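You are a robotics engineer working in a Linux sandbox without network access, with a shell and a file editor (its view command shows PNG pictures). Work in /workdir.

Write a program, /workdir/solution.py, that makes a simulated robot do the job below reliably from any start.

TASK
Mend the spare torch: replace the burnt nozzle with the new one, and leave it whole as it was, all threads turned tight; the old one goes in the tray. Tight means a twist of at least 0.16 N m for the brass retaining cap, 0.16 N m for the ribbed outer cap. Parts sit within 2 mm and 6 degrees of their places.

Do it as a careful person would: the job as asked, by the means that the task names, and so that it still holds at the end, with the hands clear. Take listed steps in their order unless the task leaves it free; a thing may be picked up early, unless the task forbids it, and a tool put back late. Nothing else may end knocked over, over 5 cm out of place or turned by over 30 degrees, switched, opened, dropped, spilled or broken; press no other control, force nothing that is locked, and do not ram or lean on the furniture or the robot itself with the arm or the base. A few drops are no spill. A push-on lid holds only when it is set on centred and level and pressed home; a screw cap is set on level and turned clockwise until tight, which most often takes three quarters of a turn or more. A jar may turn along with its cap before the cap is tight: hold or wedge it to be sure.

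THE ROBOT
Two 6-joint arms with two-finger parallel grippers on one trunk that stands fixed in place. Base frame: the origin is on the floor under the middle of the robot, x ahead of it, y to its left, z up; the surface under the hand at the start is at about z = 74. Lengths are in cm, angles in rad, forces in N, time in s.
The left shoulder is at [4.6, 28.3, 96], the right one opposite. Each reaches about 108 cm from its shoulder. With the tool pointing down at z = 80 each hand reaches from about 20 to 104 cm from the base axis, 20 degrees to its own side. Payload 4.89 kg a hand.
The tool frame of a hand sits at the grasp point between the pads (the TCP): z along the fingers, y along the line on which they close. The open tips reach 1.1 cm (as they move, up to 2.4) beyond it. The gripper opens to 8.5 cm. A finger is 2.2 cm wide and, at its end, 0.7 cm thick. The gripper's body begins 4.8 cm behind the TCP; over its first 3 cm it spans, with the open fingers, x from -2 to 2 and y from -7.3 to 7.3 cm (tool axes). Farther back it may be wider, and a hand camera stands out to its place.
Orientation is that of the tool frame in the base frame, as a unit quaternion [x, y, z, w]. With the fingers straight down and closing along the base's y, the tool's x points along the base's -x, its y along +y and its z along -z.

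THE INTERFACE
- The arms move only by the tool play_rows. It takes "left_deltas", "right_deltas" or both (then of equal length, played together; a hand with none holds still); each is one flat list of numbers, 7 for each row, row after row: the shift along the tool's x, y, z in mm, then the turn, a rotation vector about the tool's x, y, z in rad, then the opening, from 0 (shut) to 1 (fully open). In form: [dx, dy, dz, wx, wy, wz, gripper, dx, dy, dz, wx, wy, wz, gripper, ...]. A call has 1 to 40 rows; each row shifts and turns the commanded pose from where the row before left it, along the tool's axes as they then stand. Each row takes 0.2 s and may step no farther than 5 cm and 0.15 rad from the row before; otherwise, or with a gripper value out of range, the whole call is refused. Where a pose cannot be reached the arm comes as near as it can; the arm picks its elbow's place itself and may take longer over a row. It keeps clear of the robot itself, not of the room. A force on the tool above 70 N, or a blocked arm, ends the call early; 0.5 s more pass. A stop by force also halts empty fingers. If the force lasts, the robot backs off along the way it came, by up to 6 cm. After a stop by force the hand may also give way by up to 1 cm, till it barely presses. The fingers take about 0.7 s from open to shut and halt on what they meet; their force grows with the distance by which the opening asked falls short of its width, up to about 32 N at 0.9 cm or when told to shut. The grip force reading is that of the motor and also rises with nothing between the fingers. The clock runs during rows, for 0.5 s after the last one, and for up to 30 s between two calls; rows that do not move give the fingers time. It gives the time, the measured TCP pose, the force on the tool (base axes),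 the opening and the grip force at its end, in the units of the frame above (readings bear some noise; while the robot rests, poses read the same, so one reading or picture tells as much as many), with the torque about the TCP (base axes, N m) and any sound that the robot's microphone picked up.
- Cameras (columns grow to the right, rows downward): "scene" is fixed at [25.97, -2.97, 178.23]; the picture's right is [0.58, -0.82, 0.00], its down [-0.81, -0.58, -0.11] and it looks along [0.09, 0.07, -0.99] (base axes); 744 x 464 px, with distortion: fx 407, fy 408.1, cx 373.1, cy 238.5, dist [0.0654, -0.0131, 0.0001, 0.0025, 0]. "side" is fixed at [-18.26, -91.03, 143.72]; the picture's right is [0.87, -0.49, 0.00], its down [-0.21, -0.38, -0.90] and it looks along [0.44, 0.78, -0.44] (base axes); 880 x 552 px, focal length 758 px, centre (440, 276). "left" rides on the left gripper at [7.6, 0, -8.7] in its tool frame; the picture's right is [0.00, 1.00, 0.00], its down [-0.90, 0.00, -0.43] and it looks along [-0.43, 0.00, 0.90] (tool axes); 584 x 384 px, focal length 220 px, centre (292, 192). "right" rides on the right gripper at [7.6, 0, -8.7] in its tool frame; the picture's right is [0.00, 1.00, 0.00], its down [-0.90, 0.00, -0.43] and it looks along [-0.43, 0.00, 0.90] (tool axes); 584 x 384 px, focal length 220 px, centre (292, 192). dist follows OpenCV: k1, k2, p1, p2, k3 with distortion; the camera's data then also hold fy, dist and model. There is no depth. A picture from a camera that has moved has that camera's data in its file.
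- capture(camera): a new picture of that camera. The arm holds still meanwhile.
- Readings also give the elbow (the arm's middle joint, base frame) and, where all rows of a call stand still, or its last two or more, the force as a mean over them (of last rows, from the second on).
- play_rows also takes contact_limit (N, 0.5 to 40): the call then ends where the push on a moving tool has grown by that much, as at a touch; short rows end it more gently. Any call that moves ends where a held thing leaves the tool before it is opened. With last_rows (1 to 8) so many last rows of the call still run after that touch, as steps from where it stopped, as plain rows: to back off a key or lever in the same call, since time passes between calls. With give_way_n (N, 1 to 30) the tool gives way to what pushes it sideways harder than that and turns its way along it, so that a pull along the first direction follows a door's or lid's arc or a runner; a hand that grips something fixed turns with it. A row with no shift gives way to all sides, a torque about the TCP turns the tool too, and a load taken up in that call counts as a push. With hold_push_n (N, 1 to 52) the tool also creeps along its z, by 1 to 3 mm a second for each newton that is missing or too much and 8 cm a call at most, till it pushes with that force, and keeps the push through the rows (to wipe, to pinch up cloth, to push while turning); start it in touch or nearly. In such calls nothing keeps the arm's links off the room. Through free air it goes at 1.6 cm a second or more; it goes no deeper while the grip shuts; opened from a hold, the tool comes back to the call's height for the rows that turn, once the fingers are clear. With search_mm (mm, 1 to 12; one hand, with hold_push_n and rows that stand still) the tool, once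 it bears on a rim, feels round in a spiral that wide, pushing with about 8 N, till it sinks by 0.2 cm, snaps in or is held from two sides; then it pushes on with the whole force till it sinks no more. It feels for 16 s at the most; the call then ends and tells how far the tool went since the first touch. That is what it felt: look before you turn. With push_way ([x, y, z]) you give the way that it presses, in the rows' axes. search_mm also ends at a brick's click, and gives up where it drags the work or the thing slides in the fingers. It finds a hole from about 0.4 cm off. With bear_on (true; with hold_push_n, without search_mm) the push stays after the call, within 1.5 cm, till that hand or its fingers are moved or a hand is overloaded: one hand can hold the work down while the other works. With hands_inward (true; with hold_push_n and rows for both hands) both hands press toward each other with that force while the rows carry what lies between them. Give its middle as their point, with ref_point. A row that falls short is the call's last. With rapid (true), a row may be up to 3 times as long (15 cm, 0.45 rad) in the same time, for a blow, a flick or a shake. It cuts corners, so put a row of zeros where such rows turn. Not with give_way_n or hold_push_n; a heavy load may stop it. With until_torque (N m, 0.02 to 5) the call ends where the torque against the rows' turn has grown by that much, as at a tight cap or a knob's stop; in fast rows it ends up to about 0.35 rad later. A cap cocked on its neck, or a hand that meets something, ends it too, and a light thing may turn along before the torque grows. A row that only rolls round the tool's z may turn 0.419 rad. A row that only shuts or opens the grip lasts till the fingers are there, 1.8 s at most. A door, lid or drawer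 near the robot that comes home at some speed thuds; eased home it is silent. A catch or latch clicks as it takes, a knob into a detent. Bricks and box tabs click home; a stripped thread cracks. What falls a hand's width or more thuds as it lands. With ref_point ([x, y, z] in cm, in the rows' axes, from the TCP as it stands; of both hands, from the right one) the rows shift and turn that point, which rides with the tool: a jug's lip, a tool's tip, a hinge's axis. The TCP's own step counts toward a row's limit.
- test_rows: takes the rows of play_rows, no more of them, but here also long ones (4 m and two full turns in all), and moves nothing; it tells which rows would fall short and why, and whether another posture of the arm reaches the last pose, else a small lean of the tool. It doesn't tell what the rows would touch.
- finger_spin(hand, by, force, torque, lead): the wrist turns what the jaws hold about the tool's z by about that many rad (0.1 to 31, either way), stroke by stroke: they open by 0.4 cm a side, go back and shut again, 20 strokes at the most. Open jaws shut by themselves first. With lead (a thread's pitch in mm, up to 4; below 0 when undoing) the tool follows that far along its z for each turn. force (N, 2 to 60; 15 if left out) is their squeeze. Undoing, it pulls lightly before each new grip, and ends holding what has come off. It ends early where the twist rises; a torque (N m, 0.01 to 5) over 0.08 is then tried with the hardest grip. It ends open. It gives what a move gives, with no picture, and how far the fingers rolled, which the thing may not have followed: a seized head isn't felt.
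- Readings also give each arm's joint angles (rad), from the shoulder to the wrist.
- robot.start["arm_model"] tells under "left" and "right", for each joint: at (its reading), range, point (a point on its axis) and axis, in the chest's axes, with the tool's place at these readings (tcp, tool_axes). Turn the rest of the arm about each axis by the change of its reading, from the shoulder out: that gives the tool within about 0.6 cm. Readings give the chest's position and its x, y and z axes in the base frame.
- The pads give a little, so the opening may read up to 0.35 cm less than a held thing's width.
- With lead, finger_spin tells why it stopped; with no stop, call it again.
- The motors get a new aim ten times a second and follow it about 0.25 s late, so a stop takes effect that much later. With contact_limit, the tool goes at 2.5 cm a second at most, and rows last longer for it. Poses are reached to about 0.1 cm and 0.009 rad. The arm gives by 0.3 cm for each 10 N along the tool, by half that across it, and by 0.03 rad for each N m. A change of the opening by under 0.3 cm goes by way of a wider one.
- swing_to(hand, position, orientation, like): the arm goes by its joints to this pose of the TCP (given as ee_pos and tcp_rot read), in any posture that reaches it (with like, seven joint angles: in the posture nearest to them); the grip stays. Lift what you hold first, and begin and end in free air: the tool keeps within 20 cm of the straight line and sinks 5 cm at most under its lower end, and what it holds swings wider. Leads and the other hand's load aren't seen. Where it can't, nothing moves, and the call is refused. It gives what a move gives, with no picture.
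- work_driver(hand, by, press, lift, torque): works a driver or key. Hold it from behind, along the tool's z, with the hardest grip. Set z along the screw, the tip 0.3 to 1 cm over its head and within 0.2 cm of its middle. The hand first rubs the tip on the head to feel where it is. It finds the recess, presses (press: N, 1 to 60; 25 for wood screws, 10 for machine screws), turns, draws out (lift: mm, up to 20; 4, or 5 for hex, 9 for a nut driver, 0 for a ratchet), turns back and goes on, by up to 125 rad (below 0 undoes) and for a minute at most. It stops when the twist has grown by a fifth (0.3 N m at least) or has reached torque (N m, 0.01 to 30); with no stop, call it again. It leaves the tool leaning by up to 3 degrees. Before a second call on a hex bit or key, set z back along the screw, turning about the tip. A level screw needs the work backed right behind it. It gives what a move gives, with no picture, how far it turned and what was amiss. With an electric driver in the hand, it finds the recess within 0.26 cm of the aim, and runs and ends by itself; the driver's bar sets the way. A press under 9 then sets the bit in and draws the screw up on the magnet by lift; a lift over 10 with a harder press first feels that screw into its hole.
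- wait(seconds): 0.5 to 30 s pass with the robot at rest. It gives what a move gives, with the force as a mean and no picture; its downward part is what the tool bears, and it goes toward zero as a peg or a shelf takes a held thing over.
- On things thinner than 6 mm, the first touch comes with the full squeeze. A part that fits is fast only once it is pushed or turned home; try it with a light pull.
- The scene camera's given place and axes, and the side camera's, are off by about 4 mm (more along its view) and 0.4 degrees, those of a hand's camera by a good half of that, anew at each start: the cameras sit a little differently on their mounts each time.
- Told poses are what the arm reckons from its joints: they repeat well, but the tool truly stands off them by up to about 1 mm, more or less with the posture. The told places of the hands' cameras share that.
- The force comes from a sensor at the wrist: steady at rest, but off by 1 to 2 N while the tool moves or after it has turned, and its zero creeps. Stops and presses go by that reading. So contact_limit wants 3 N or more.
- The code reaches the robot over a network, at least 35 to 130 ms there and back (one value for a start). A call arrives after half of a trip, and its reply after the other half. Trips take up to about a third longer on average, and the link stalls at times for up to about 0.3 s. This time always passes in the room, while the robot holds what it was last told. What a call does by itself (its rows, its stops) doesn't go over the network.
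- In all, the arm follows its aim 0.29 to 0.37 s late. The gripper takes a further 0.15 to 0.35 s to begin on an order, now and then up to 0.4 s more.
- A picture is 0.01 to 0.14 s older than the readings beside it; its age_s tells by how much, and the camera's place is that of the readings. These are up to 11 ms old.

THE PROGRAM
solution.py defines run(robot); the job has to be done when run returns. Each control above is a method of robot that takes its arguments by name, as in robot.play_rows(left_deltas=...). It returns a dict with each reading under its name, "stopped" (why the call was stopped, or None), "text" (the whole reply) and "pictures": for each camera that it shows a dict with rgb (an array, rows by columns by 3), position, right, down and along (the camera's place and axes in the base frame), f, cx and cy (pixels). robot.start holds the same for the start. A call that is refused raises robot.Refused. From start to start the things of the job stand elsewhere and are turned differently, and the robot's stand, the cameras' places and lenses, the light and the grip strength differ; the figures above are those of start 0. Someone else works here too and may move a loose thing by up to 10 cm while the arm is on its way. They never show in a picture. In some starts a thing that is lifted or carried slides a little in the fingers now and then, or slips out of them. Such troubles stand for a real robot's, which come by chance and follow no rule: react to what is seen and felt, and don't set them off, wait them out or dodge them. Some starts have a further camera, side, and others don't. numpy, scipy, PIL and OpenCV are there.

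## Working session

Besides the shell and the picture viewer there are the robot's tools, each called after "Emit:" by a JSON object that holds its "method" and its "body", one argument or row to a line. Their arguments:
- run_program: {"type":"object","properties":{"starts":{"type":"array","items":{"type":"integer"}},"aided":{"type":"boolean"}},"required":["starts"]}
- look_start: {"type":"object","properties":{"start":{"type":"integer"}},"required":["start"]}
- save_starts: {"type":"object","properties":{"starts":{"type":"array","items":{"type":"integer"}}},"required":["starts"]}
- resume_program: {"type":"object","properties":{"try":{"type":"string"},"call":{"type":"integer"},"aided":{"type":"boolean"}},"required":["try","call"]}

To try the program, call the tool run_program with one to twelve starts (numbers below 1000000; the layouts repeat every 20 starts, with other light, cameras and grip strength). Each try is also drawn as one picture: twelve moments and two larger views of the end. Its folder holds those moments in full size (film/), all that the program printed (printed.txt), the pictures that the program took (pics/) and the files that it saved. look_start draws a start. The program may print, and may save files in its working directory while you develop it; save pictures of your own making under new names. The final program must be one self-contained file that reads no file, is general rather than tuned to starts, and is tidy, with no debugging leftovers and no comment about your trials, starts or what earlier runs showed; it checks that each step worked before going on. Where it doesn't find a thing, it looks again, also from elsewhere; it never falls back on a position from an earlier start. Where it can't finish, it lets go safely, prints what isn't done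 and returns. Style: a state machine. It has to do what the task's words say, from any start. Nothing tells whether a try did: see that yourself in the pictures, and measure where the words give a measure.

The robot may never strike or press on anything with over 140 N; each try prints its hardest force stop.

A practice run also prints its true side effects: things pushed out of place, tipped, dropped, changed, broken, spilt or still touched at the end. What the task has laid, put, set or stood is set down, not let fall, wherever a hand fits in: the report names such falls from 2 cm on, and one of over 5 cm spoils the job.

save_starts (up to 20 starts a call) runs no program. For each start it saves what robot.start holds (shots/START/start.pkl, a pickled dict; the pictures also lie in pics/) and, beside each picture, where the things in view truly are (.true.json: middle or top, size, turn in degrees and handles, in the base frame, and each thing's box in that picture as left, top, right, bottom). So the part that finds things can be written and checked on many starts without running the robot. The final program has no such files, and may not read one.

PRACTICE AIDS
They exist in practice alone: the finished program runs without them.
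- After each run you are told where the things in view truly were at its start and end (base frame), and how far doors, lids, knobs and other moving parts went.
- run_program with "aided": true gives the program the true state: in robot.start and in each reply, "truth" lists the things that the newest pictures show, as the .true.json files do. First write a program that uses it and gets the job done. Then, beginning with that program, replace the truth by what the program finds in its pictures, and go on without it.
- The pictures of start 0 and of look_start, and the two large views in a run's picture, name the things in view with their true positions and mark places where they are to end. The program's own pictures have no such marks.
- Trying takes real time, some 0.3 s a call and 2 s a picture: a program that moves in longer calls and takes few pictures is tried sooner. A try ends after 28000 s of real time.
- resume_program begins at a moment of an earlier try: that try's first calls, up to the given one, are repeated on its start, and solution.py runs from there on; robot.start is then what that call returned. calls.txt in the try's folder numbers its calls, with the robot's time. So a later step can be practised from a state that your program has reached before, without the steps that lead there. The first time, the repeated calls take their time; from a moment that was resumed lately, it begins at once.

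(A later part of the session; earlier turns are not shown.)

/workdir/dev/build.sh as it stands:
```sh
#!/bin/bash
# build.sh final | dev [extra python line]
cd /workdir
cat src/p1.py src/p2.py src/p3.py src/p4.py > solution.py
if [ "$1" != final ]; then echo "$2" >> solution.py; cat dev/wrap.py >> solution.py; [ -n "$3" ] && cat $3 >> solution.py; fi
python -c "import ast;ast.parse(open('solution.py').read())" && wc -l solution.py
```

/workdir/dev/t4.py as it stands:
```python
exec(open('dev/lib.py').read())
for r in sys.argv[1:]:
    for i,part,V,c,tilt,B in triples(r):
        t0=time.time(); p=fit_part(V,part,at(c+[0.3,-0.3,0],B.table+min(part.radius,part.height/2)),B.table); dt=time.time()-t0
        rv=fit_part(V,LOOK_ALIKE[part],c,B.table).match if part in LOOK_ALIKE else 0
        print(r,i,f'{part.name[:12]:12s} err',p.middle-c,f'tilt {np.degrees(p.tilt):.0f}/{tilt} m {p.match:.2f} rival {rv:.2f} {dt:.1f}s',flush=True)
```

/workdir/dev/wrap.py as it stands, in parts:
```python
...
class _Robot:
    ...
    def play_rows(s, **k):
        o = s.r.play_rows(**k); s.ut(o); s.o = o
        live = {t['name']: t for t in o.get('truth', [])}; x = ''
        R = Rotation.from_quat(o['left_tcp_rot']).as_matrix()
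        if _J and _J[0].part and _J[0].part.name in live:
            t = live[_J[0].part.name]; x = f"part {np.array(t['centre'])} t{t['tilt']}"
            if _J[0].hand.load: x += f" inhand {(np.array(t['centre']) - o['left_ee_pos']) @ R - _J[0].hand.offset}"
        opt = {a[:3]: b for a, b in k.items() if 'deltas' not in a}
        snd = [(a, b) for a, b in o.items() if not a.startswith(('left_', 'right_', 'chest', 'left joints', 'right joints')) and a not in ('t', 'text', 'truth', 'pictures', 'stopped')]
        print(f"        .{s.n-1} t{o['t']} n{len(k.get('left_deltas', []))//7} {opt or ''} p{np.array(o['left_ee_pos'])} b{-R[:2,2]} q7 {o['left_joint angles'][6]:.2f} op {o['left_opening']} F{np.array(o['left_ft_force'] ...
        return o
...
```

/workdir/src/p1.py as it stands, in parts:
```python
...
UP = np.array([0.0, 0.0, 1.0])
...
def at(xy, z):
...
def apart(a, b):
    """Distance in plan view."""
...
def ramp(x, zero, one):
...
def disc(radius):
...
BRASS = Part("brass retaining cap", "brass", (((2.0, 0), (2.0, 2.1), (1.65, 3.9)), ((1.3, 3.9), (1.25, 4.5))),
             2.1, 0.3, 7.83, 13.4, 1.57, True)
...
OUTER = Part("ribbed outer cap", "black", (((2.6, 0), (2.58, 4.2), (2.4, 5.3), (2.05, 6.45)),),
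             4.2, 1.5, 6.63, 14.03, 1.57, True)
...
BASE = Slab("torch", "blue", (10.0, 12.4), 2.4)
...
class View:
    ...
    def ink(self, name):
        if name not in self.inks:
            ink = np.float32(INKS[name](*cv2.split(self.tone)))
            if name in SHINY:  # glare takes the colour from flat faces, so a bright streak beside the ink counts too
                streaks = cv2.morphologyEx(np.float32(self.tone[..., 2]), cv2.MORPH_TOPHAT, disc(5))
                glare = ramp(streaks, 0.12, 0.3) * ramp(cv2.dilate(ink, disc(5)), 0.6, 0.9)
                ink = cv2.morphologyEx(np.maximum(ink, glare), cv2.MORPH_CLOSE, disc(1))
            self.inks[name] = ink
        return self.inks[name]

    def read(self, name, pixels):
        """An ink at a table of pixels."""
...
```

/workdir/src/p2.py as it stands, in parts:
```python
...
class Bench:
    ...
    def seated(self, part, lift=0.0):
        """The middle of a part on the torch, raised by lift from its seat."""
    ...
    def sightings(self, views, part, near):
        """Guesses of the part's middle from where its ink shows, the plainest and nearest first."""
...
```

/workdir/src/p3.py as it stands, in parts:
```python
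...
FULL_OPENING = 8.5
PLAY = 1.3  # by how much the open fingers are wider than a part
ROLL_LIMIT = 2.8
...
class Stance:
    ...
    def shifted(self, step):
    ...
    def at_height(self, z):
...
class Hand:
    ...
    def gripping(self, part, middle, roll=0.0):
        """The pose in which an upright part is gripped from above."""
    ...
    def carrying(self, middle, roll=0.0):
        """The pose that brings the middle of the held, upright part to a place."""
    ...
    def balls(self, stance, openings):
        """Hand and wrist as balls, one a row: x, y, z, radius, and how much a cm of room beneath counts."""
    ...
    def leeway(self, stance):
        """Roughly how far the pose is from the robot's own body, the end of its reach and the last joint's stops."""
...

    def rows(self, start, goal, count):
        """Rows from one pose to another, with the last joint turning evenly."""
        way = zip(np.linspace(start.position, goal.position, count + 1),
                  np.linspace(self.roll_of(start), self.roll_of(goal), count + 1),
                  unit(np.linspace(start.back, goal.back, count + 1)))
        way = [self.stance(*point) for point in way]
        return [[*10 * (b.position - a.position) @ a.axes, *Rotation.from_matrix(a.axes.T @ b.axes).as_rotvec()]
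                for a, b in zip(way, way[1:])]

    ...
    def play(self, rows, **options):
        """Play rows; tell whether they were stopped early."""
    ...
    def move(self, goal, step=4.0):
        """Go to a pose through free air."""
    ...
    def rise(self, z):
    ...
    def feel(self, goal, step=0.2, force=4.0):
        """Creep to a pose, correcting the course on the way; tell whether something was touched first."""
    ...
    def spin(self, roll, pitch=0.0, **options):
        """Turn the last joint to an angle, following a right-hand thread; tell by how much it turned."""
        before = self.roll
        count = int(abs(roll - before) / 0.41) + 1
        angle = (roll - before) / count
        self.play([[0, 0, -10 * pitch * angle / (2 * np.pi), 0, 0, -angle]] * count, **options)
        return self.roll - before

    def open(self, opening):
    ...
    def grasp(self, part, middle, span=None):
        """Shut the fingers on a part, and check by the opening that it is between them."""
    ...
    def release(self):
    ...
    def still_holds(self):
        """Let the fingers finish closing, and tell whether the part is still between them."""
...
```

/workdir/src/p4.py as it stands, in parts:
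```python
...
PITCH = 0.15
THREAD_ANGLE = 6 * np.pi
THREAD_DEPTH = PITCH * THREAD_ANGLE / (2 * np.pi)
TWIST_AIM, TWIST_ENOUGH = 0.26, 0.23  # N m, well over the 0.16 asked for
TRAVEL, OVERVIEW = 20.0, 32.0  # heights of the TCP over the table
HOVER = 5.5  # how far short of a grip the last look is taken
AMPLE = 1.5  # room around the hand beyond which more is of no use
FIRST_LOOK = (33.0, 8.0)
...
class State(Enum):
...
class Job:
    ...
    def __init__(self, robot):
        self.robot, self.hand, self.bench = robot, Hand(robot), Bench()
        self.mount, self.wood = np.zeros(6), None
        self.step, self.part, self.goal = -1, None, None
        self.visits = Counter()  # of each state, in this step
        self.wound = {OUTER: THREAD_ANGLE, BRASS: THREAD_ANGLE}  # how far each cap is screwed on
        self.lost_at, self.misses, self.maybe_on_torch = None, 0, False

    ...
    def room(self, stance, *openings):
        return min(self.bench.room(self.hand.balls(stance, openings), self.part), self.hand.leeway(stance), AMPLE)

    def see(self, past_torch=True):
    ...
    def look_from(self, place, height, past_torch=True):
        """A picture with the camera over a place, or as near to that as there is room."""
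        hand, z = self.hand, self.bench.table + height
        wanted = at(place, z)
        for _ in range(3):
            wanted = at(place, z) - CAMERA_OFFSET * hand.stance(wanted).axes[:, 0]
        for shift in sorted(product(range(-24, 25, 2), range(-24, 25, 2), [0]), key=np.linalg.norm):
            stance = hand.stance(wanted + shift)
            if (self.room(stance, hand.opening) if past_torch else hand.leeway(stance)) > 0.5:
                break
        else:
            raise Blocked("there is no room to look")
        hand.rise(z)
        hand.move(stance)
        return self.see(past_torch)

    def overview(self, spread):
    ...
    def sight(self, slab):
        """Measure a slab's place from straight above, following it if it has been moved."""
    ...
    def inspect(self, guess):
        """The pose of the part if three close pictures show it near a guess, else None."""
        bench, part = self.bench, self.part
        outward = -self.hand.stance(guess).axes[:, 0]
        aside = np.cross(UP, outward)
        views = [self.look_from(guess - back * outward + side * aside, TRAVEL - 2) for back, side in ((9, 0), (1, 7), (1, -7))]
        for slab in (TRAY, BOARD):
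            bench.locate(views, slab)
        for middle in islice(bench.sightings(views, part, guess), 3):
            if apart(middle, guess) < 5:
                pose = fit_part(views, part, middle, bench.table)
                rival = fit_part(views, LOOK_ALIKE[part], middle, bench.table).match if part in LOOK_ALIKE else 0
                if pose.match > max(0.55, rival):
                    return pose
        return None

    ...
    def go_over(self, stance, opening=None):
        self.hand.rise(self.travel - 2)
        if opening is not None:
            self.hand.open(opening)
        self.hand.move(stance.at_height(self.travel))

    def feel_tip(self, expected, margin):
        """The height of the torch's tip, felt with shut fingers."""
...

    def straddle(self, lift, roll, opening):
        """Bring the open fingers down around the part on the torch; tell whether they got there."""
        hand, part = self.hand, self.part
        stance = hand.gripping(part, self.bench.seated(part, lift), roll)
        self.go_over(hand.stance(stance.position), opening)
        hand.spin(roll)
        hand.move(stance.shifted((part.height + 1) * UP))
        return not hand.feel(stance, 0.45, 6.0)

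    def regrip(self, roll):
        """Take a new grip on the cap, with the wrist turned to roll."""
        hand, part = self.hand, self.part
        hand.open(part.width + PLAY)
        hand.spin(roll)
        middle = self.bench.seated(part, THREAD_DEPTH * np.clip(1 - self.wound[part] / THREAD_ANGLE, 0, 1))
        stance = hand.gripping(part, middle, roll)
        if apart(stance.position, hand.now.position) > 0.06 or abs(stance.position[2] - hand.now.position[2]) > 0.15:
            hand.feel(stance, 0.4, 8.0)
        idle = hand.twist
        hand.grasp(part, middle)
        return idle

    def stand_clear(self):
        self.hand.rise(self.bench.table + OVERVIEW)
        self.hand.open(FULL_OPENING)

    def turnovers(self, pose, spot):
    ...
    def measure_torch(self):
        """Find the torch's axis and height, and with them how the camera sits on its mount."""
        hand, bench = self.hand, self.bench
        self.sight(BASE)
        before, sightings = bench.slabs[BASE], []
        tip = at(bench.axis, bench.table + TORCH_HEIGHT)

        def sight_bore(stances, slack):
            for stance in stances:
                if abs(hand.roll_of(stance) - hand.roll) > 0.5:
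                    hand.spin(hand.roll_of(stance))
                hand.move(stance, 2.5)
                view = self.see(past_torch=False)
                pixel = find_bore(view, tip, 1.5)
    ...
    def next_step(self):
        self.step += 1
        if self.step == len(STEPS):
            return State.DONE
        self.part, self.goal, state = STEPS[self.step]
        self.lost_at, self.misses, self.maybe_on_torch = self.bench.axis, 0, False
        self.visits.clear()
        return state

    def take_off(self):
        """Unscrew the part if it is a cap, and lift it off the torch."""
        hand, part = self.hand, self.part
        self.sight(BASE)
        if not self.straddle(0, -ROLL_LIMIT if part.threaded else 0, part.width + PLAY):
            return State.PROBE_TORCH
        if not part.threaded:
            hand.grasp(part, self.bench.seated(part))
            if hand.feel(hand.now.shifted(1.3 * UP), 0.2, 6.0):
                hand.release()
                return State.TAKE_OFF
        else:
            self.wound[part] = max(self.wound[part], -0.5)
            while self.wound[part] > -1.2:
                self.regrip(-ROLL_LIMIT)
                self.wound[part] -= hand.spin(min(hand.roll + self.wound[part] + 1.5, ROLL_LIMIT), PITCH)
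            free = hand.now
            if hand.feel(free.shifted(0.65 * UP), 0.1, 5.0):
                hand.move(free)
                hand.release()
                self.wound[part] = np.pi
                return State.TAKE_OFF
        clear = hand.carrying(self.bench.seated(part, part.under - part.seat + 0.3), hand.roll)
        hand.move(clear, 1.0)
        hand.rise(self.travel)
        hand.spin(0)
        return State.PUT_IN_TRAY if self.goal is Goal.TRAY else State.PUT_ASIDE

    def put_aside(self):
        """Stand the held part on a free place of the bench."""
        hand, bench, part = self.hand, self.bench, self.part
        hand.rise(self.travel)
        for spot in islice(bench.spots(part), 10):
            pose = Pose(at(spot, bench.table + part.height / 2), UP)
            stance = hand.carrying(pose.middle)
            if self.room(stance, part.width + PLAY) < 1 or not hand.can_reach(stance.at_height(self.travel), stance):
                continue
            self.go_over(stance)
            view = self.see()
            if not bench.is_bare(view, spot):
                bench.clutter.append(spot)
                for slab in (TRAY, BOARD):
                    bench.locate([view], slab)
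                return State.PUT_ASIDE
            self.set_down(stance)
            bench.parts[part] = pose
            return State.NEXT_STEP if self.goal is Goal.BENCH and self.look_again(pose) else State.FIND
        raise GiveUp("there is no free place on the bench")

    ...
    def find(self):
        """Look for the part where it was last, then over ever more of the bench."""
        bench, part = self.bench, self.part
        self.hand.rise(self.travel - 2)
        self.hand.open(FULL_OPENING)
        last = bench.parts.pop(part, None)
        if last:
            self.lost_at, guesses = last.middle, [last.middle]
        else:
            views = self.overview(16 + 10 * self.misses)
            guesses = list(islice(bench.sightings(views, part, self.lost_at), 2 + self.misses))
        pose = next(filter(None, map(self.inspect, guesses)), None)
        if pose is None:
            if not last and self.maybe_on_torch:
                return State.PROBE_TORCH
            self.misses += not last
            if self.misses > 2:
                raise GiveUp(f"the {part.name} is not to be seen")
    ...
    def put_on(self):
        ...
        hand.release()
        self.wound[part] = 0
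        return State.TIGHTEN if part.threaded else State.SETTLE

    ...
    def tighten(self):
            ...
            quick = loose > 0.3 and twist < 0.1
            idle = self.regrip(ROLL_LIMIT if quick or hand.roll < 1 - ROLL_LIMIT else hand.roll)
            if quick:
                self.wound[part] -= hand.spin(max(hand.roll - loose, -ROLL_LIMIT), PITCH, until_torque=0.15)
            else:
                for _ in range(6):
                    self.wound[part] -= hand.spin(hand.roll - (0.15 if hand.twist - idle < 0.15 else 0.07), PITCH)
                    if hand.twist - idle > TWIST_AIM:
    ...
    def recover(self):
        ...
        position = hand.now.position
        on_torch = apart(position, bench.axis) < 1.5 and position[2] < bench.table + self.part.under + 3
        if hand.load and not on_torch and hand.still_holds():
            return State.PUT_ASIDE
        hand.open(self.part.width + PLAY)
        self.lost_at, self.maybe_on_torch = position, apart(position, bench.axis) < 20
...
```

View /workdir/pics/m1.png

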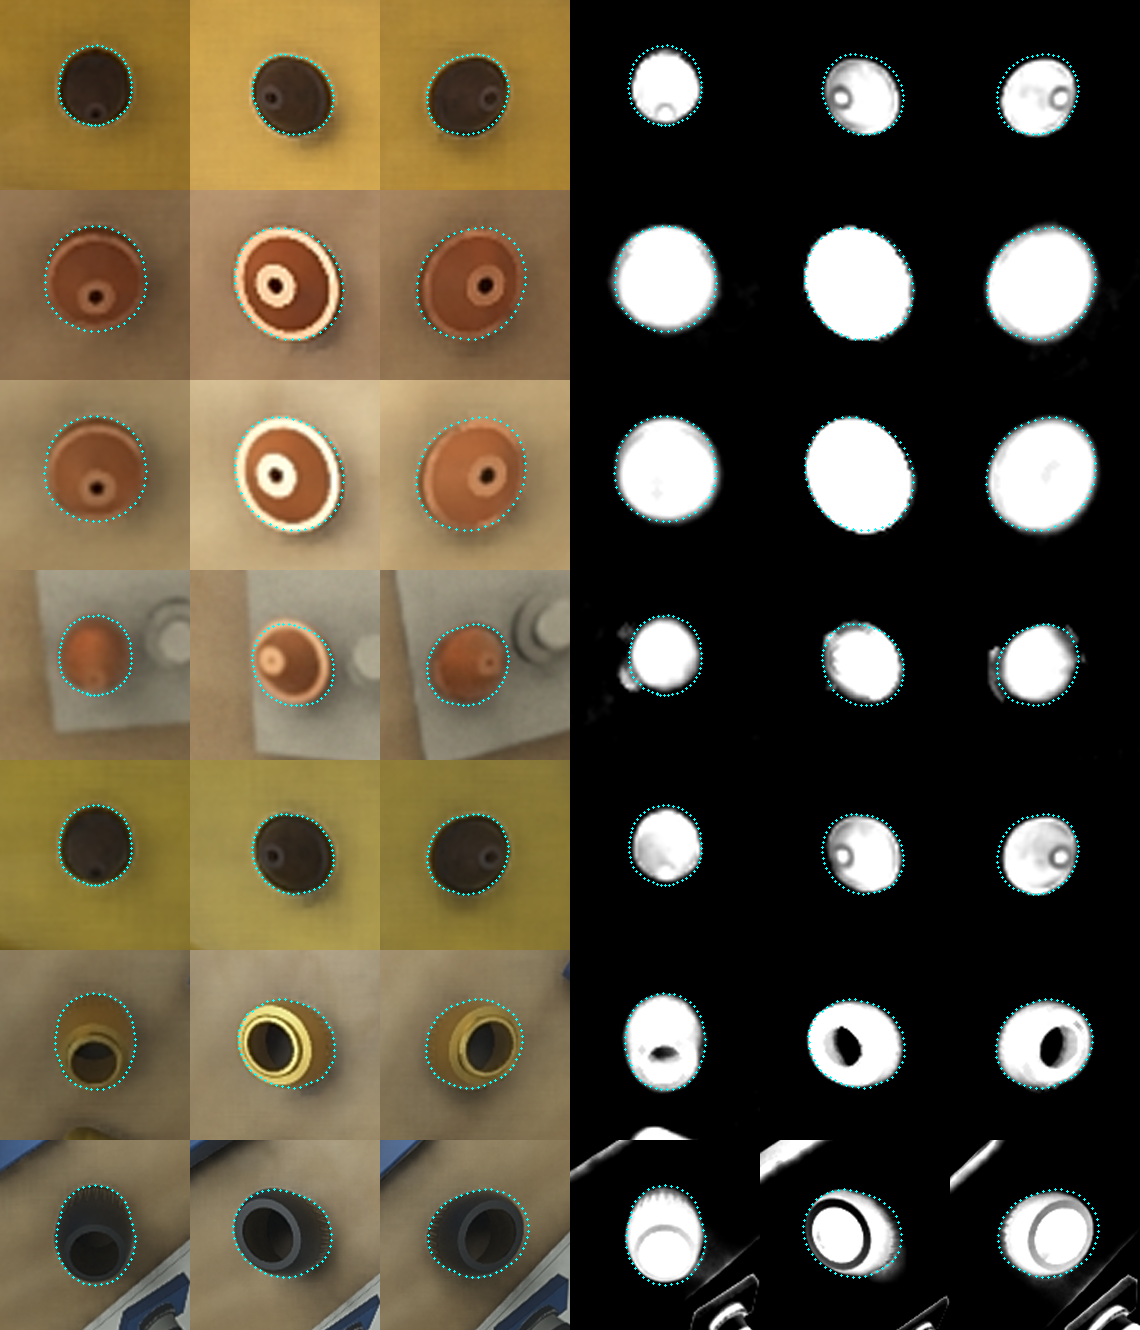

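```bash
cd /workdir && python - <<'E'
def sub(p,a,b):
    assert p.count(a)==1,(p.count(a),a)
    return p.replace(a,b)
p=open('src/p1.py').read()
p=sub(p,'''                streaks = cv2.morphologyEx(np.float32(self.tone[..., 2]), cv2.MORPH_TOPHAT, disc(5))
                glare = ramp(streaks, 0.12, 0.3) * ramp(cv2.dilate(ink, disc(5)), 0.6, 0.9)
''','''                streaks = cv2.morphologyEx(np.float32(self.tone @ (0.6, 0, 1)), cv2.MORPH_TOPHAT, disc(5))
                glare = ramp(streaks, 0.1, 0.22) * ramp(cv2.dilate(ink, disc(5)), 0.6, 0.9)
''')
open('src/p1.py','w').write(p)

p=open('src/p3.py').read()
p=sub(p,'''        self.play([[0, 0, -10 * pitch * angle / (2 * np.pi), 0, 0, -angle]] * count, **options)
''','''        if abs(angle) > 0.03:
            self.play([[0, 0, -10 * pitch * angle / (2 * np.pi), 0, 0, -angle]] * count, **options)
''')
open('src/p3.py','w').write(p)

p=open('src/p4.py').read()
p=sub(p,'''        hand.rise(z)
        hand.move(stance)
        return self.see(past_torch)
''','''        self.fly(stance)
        return self.see(past_torch)
''')
p=sub(p,'''            if (self.room(stance, hand.opening) if past_torch else hand.leeway(stance)) > 0.5:''','''            if self.room(stance, hand.opening) > 0.5:''')
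p=sub(p,'''        return min(self.bench.room(self.hand.balls(stance, openings), self.part), self.hand.leeway(stance), AMPLE)
''','''        gap = self.bench.room(self.hand.balls(stance, openings), self.part) if self.bench.slabs else AMPLE
        return min(gap, self.hand.leeway(stance), AMPLE)

    def fly(self, goal):
        """Go to a pose high over the bench: straight if there is room, else by way of the torch."""
        hand = self.hand
        hand.rise(self.travel - 2)
        way = np.linspace(hand.now.position, goal.position, 9)[1:-1]
        if min(self.room(hand.stance(point), hand.opening) for point in way) < 0:
            hand.move(hand.stance(at(self.bench.axis if self.bench.slabs else FIRST_LOOK, goal.position[2])))
        hand.move(goal)
''')
p=sub(p,'''((9, 0), (1, 7), (1, -7))''','''((10, 0), (1, 9), (1, -9))''')
p=sub(p,'''        self.hand.move(stance.at_height(self.travel))

    def feel_tip''','''        self.fly(stance.at_height(self.travel))

    def feel_tip''')
p=sub(p,'''        self.hand.rise(self.bench.table + OVERVIEW)
        self.hand.open(FULL_OPENING)
''','''        self.hand.rise(self.travel + 4)
        self.hand.open(FULL_OPENING)
''')
i=p.index('    def straddle'); j=p.index('    def stand_clear')
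p=p[:i]+'''    def on_torch(self):
        """The middle of the part as it sits on the torch; a cap stands higher the less it is screwed on."""
        loose = np.clip(1 - self.wound / THREAD_ANGLE, 0, 1) * self.part.threaded
        return self.bench.seated(self.part, THREAD_DEPTH * loose)

    def straddle(self, roll, opening, lift=0.0):
        """Bring the open fingers down around the part on the torch; tell whether they got there."""
        hand, part = self.hand, self.part
        self.sight(BASE)
        stance = hand.gripping(part, self.on_torch() + lift * UP, roll)
        self.go_over(hand.stance(stance.position), opening)
        hand.spin(roll)
        hand.move(stance.shifted((part.height + 1) * UP))
        return not hand.feel(stance, 0.45, 6.0)

    def regrip(self, roll):
        """Take a new grip on the part on the torch, with the wrist turned to roll; tell the idle twist."""
        hand, part = self.hand, self.part
        hand.open(part.width + PLAY)
        hand.spin(roll)
        stance = hand.gripping(part, self.on_torch(), roll)
        if apart(stance.position, hand.now.position) > 0.08 or abs(stance.position[2] - hand.now.position[2]) > 0.15:
            hand.feel(stance, 0.4, 8.0)
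        idle = hand.twist
        hand.grasp(part, self.on_torch())
        return idle

'''+p[j:]
i=p.index('    def take_off'); j=p.index('        clear = hand.carrying')
p=p[:i]+'''    def take_off(self):
        """Unscrew the part if it is a cap, try with a light pull whether it is free, and lift it off the torch."""
        hand, part = self.hand, self.part
        screwed = part.threaded and self.wound > 0.3 - OVERRUN
        if not self.straddle(-ROLL_LIMIT if screwed else 0, part.width + PLAY):
            return State.PROBE_TORCH
        while screwed:
            self.regrip(-ROLL_LIMIT)
            self.wound -= hand.spin(min(hand.roll + self.wound + OVERRUN, ROLL_LIMIT), PITCH, until_torque=TWIST_JAM)
            screwed = self.wound > 0.3 - OVERRUN and not hand.stopped
        if not hand.load:
            self.regrip(0)
        seat = hand.now
        if hand.feel(seat.shifted(UP), 0.15, 5.0):
            hand.move(seat)
            hand.release()
            self.wound = max(self.wound, np.pi)
            return State.TAKE_OFF
'''+p[j:]
p=sub(p,'''TWIST_AIM, TWIST_ENOUGH = 0.26, 0.23  # N m, well over the 0.16 asked for
''','''OVERRUN = 1.5  # how far a cap is turned on past the end of its thread
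TWIST_AIM, TWIST_ENOUGH = 0.26, 0.23  # N m, well over the 0.16 asked for
TWIST_JAM = 0.7  # N m, short of what would turn the whole torch
''')
p=sub(p,'''        self.wound = {OUTER: THREAD_ANGLE, BRASS: THREAD_ANGLE}  # how far each cap is screwed on
''','''        self.wound = 0.0  # how far the cap of this step is screwed on
''')
p=sub(p,'''        self.lost_at, self.misses, self.maybe_on_torch = self.bench.axis, 0, False
''','''        self.wound = THREAD_ANGLE if state is State.TAKE_OFF else 0.0
        self.lost_at, self.misses, self.maybe_on_torch = self.bench.axis, 0, False
''')
p=sub(p,'''        self.sight(BASE)
        rest = hand.carrying(bench.seated(part, THREAD_DEPTH if part.threaded else 0))
''','''        self.wound = 0.0
        self.sight(BASE)
        rest = hand.carrying(self.on_torch())
''')
p=sub(p,'''        hand, bench, part = self.hand, self.bench, self.part
        self.wound = 0.0''','''        hand, part = self.hand, self.part
        self.wound = 0.0''')
p=sub(p,'''        self.wound[part] = 0
''','')
p=sub(p,'''        self.sight(BASE)
        self.straddle(0.1, np.pi / 2, part.width + 2 * PLAY)
''','''        self.straddle(np.pi / 2, part.width + 2 * PLAY, 0.1)
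''')
p=sub(p,'''        self.sight(BASE)
        self.straddle(THREAD_DEPTH if part.threaded else 0.1, np.pi / 2, FULL_OPENING)
''','''        self.straddle(np.pi / 2, FULL_OPENING, 0.1)
''')
p=p.replace('self.wound[part]','self.wound')
p=sub(p,'until_torque=0.15','until_torque=0.2')
p=sub(p,'''(0.15 if hand.twist - idle < 0.15 else 0.07)''','''(0.13 if hand.twist - idle < 0.05 else 0.06)''')
p=sub(p,'''                for _ in range(6):
                    self.wound''','''                for _ in range(10):
                    self.wound''')
p=sub(p,'''hand.roll < 1 - ROLL_LIMIT''','''hand.roll < 1.4 - ROLL_LIMIT''')
p=sub(p,'''            guesses = list(islice(bench.sightings(views, part, self.lost_at), 2 + self.misses))
''','''            sightings = bench.sightings(views, part, self.lost_at)
            guesses = list(islice(filter(self.hand.is_near, sightings), 2 + self.misses))
''')
p=sub(p,'''        on_torch = apart(position, bench.axis) < 1.5 and position[2] < bench.table + self.part.under + 3
        if hand.load and not on_torch and hand.still_holds():
            return State.PUT_ASIDE
''','''        over_torch = apart(position, bench.axis) < 1.5
        aloft = not over_torch or position[2] > bench.table + self.part.under + 3
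        if hand.load and aloft and hand.still_holds():
            return State.PUT_ASIDE
''')
p=sub(p,'''        hand.rise(self.travel)
        return State.FIND

    def probe_torch''','''        hand.rise(self.travel)
        return State.PROBE_TORCH if over_torch else State.FIND

    def probe_torch''')
open('src/p4.py','w').write(p)

p=open('src/p3.py').read()
p=sub(p,'''    def rows(self, start, goal, count):''','''    def is_near(self, point):
        """Whether a point of the bench is about within reach."""
        return self.leeway(self.stance(point + 10 * UP)) > -3

    def rows(self, start, goal, count):''')
open('src/p3.py','w').write(p)
E
python dev/t4.py 015_start4 015_start9 015_start14 | awk 'NR<8||NR>19'; sed -i "s/if not a.startswith(('left_', 'right_', 'chest', 'left joints', 'right joints'))/if not a.startswith(('left_', 'right_', 'chest', 'left joints', 'right joints')) and b/" dev/wrap.py; dev/build.sh dev
```

```text
015_start4 16 new nozzle   err [ 0.01  0.   -0.12] tilt 69/71 m 0.86 rival 0.72 0.3s
015_start4 24 new nozzle   err [0.06 0.25 0.  ] tilt 0/0 m 0.94 rival 0.55 0.3s
015_start4 38 burnt nozzle err [ 0.05 -0.06  0.1 ] tilt 0/0 m 0.78 rival 0.03 0.3s
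015_start4 41 new nozzle   err [ 0.03 -0.08  0.  ] tilt 0/0 m 0.94 rival 0.54 0.3s
015_start4 46 brass retain err [-0.02  0.    0.05] tilt 0/0 m 0.79 rival 0.00 0.3s
015_start4 51 torch shield err [-0.02 -0.01  0.05] tilt 0/0 m 0.95 rival 0.71 0.2s
015_start4 58 torch shield err [ 0.04 -0.24  0.05] tilt 0/0 m 0.95 rival 0.71 0.2s
015_start9 92 torch shield err [-0.02  0.26  0.05] tilt 0/0 m 0.94 rival 0.72 0.3s
015_start9 99 torch shield err [-0.02  0.29  0.05] tilt 0/0 m 0.93 rival 0.72 0.2s
015_start9 106 torch shield err [0.02 0.27 0.05] tilt 0/0 m 0.94 rival 0.72 0.3s
015_start14 16 new nozzle   err [-0.1  -0.04  0.  ] tilt 0/0 m 0.82 rival 0.58 0.3s
015_start14 20 new nozzle   err [-0.05  0.06  0.  ] tilt 0/0 m 0.91 rival 0.54 0.3s
1412 solution.py
```

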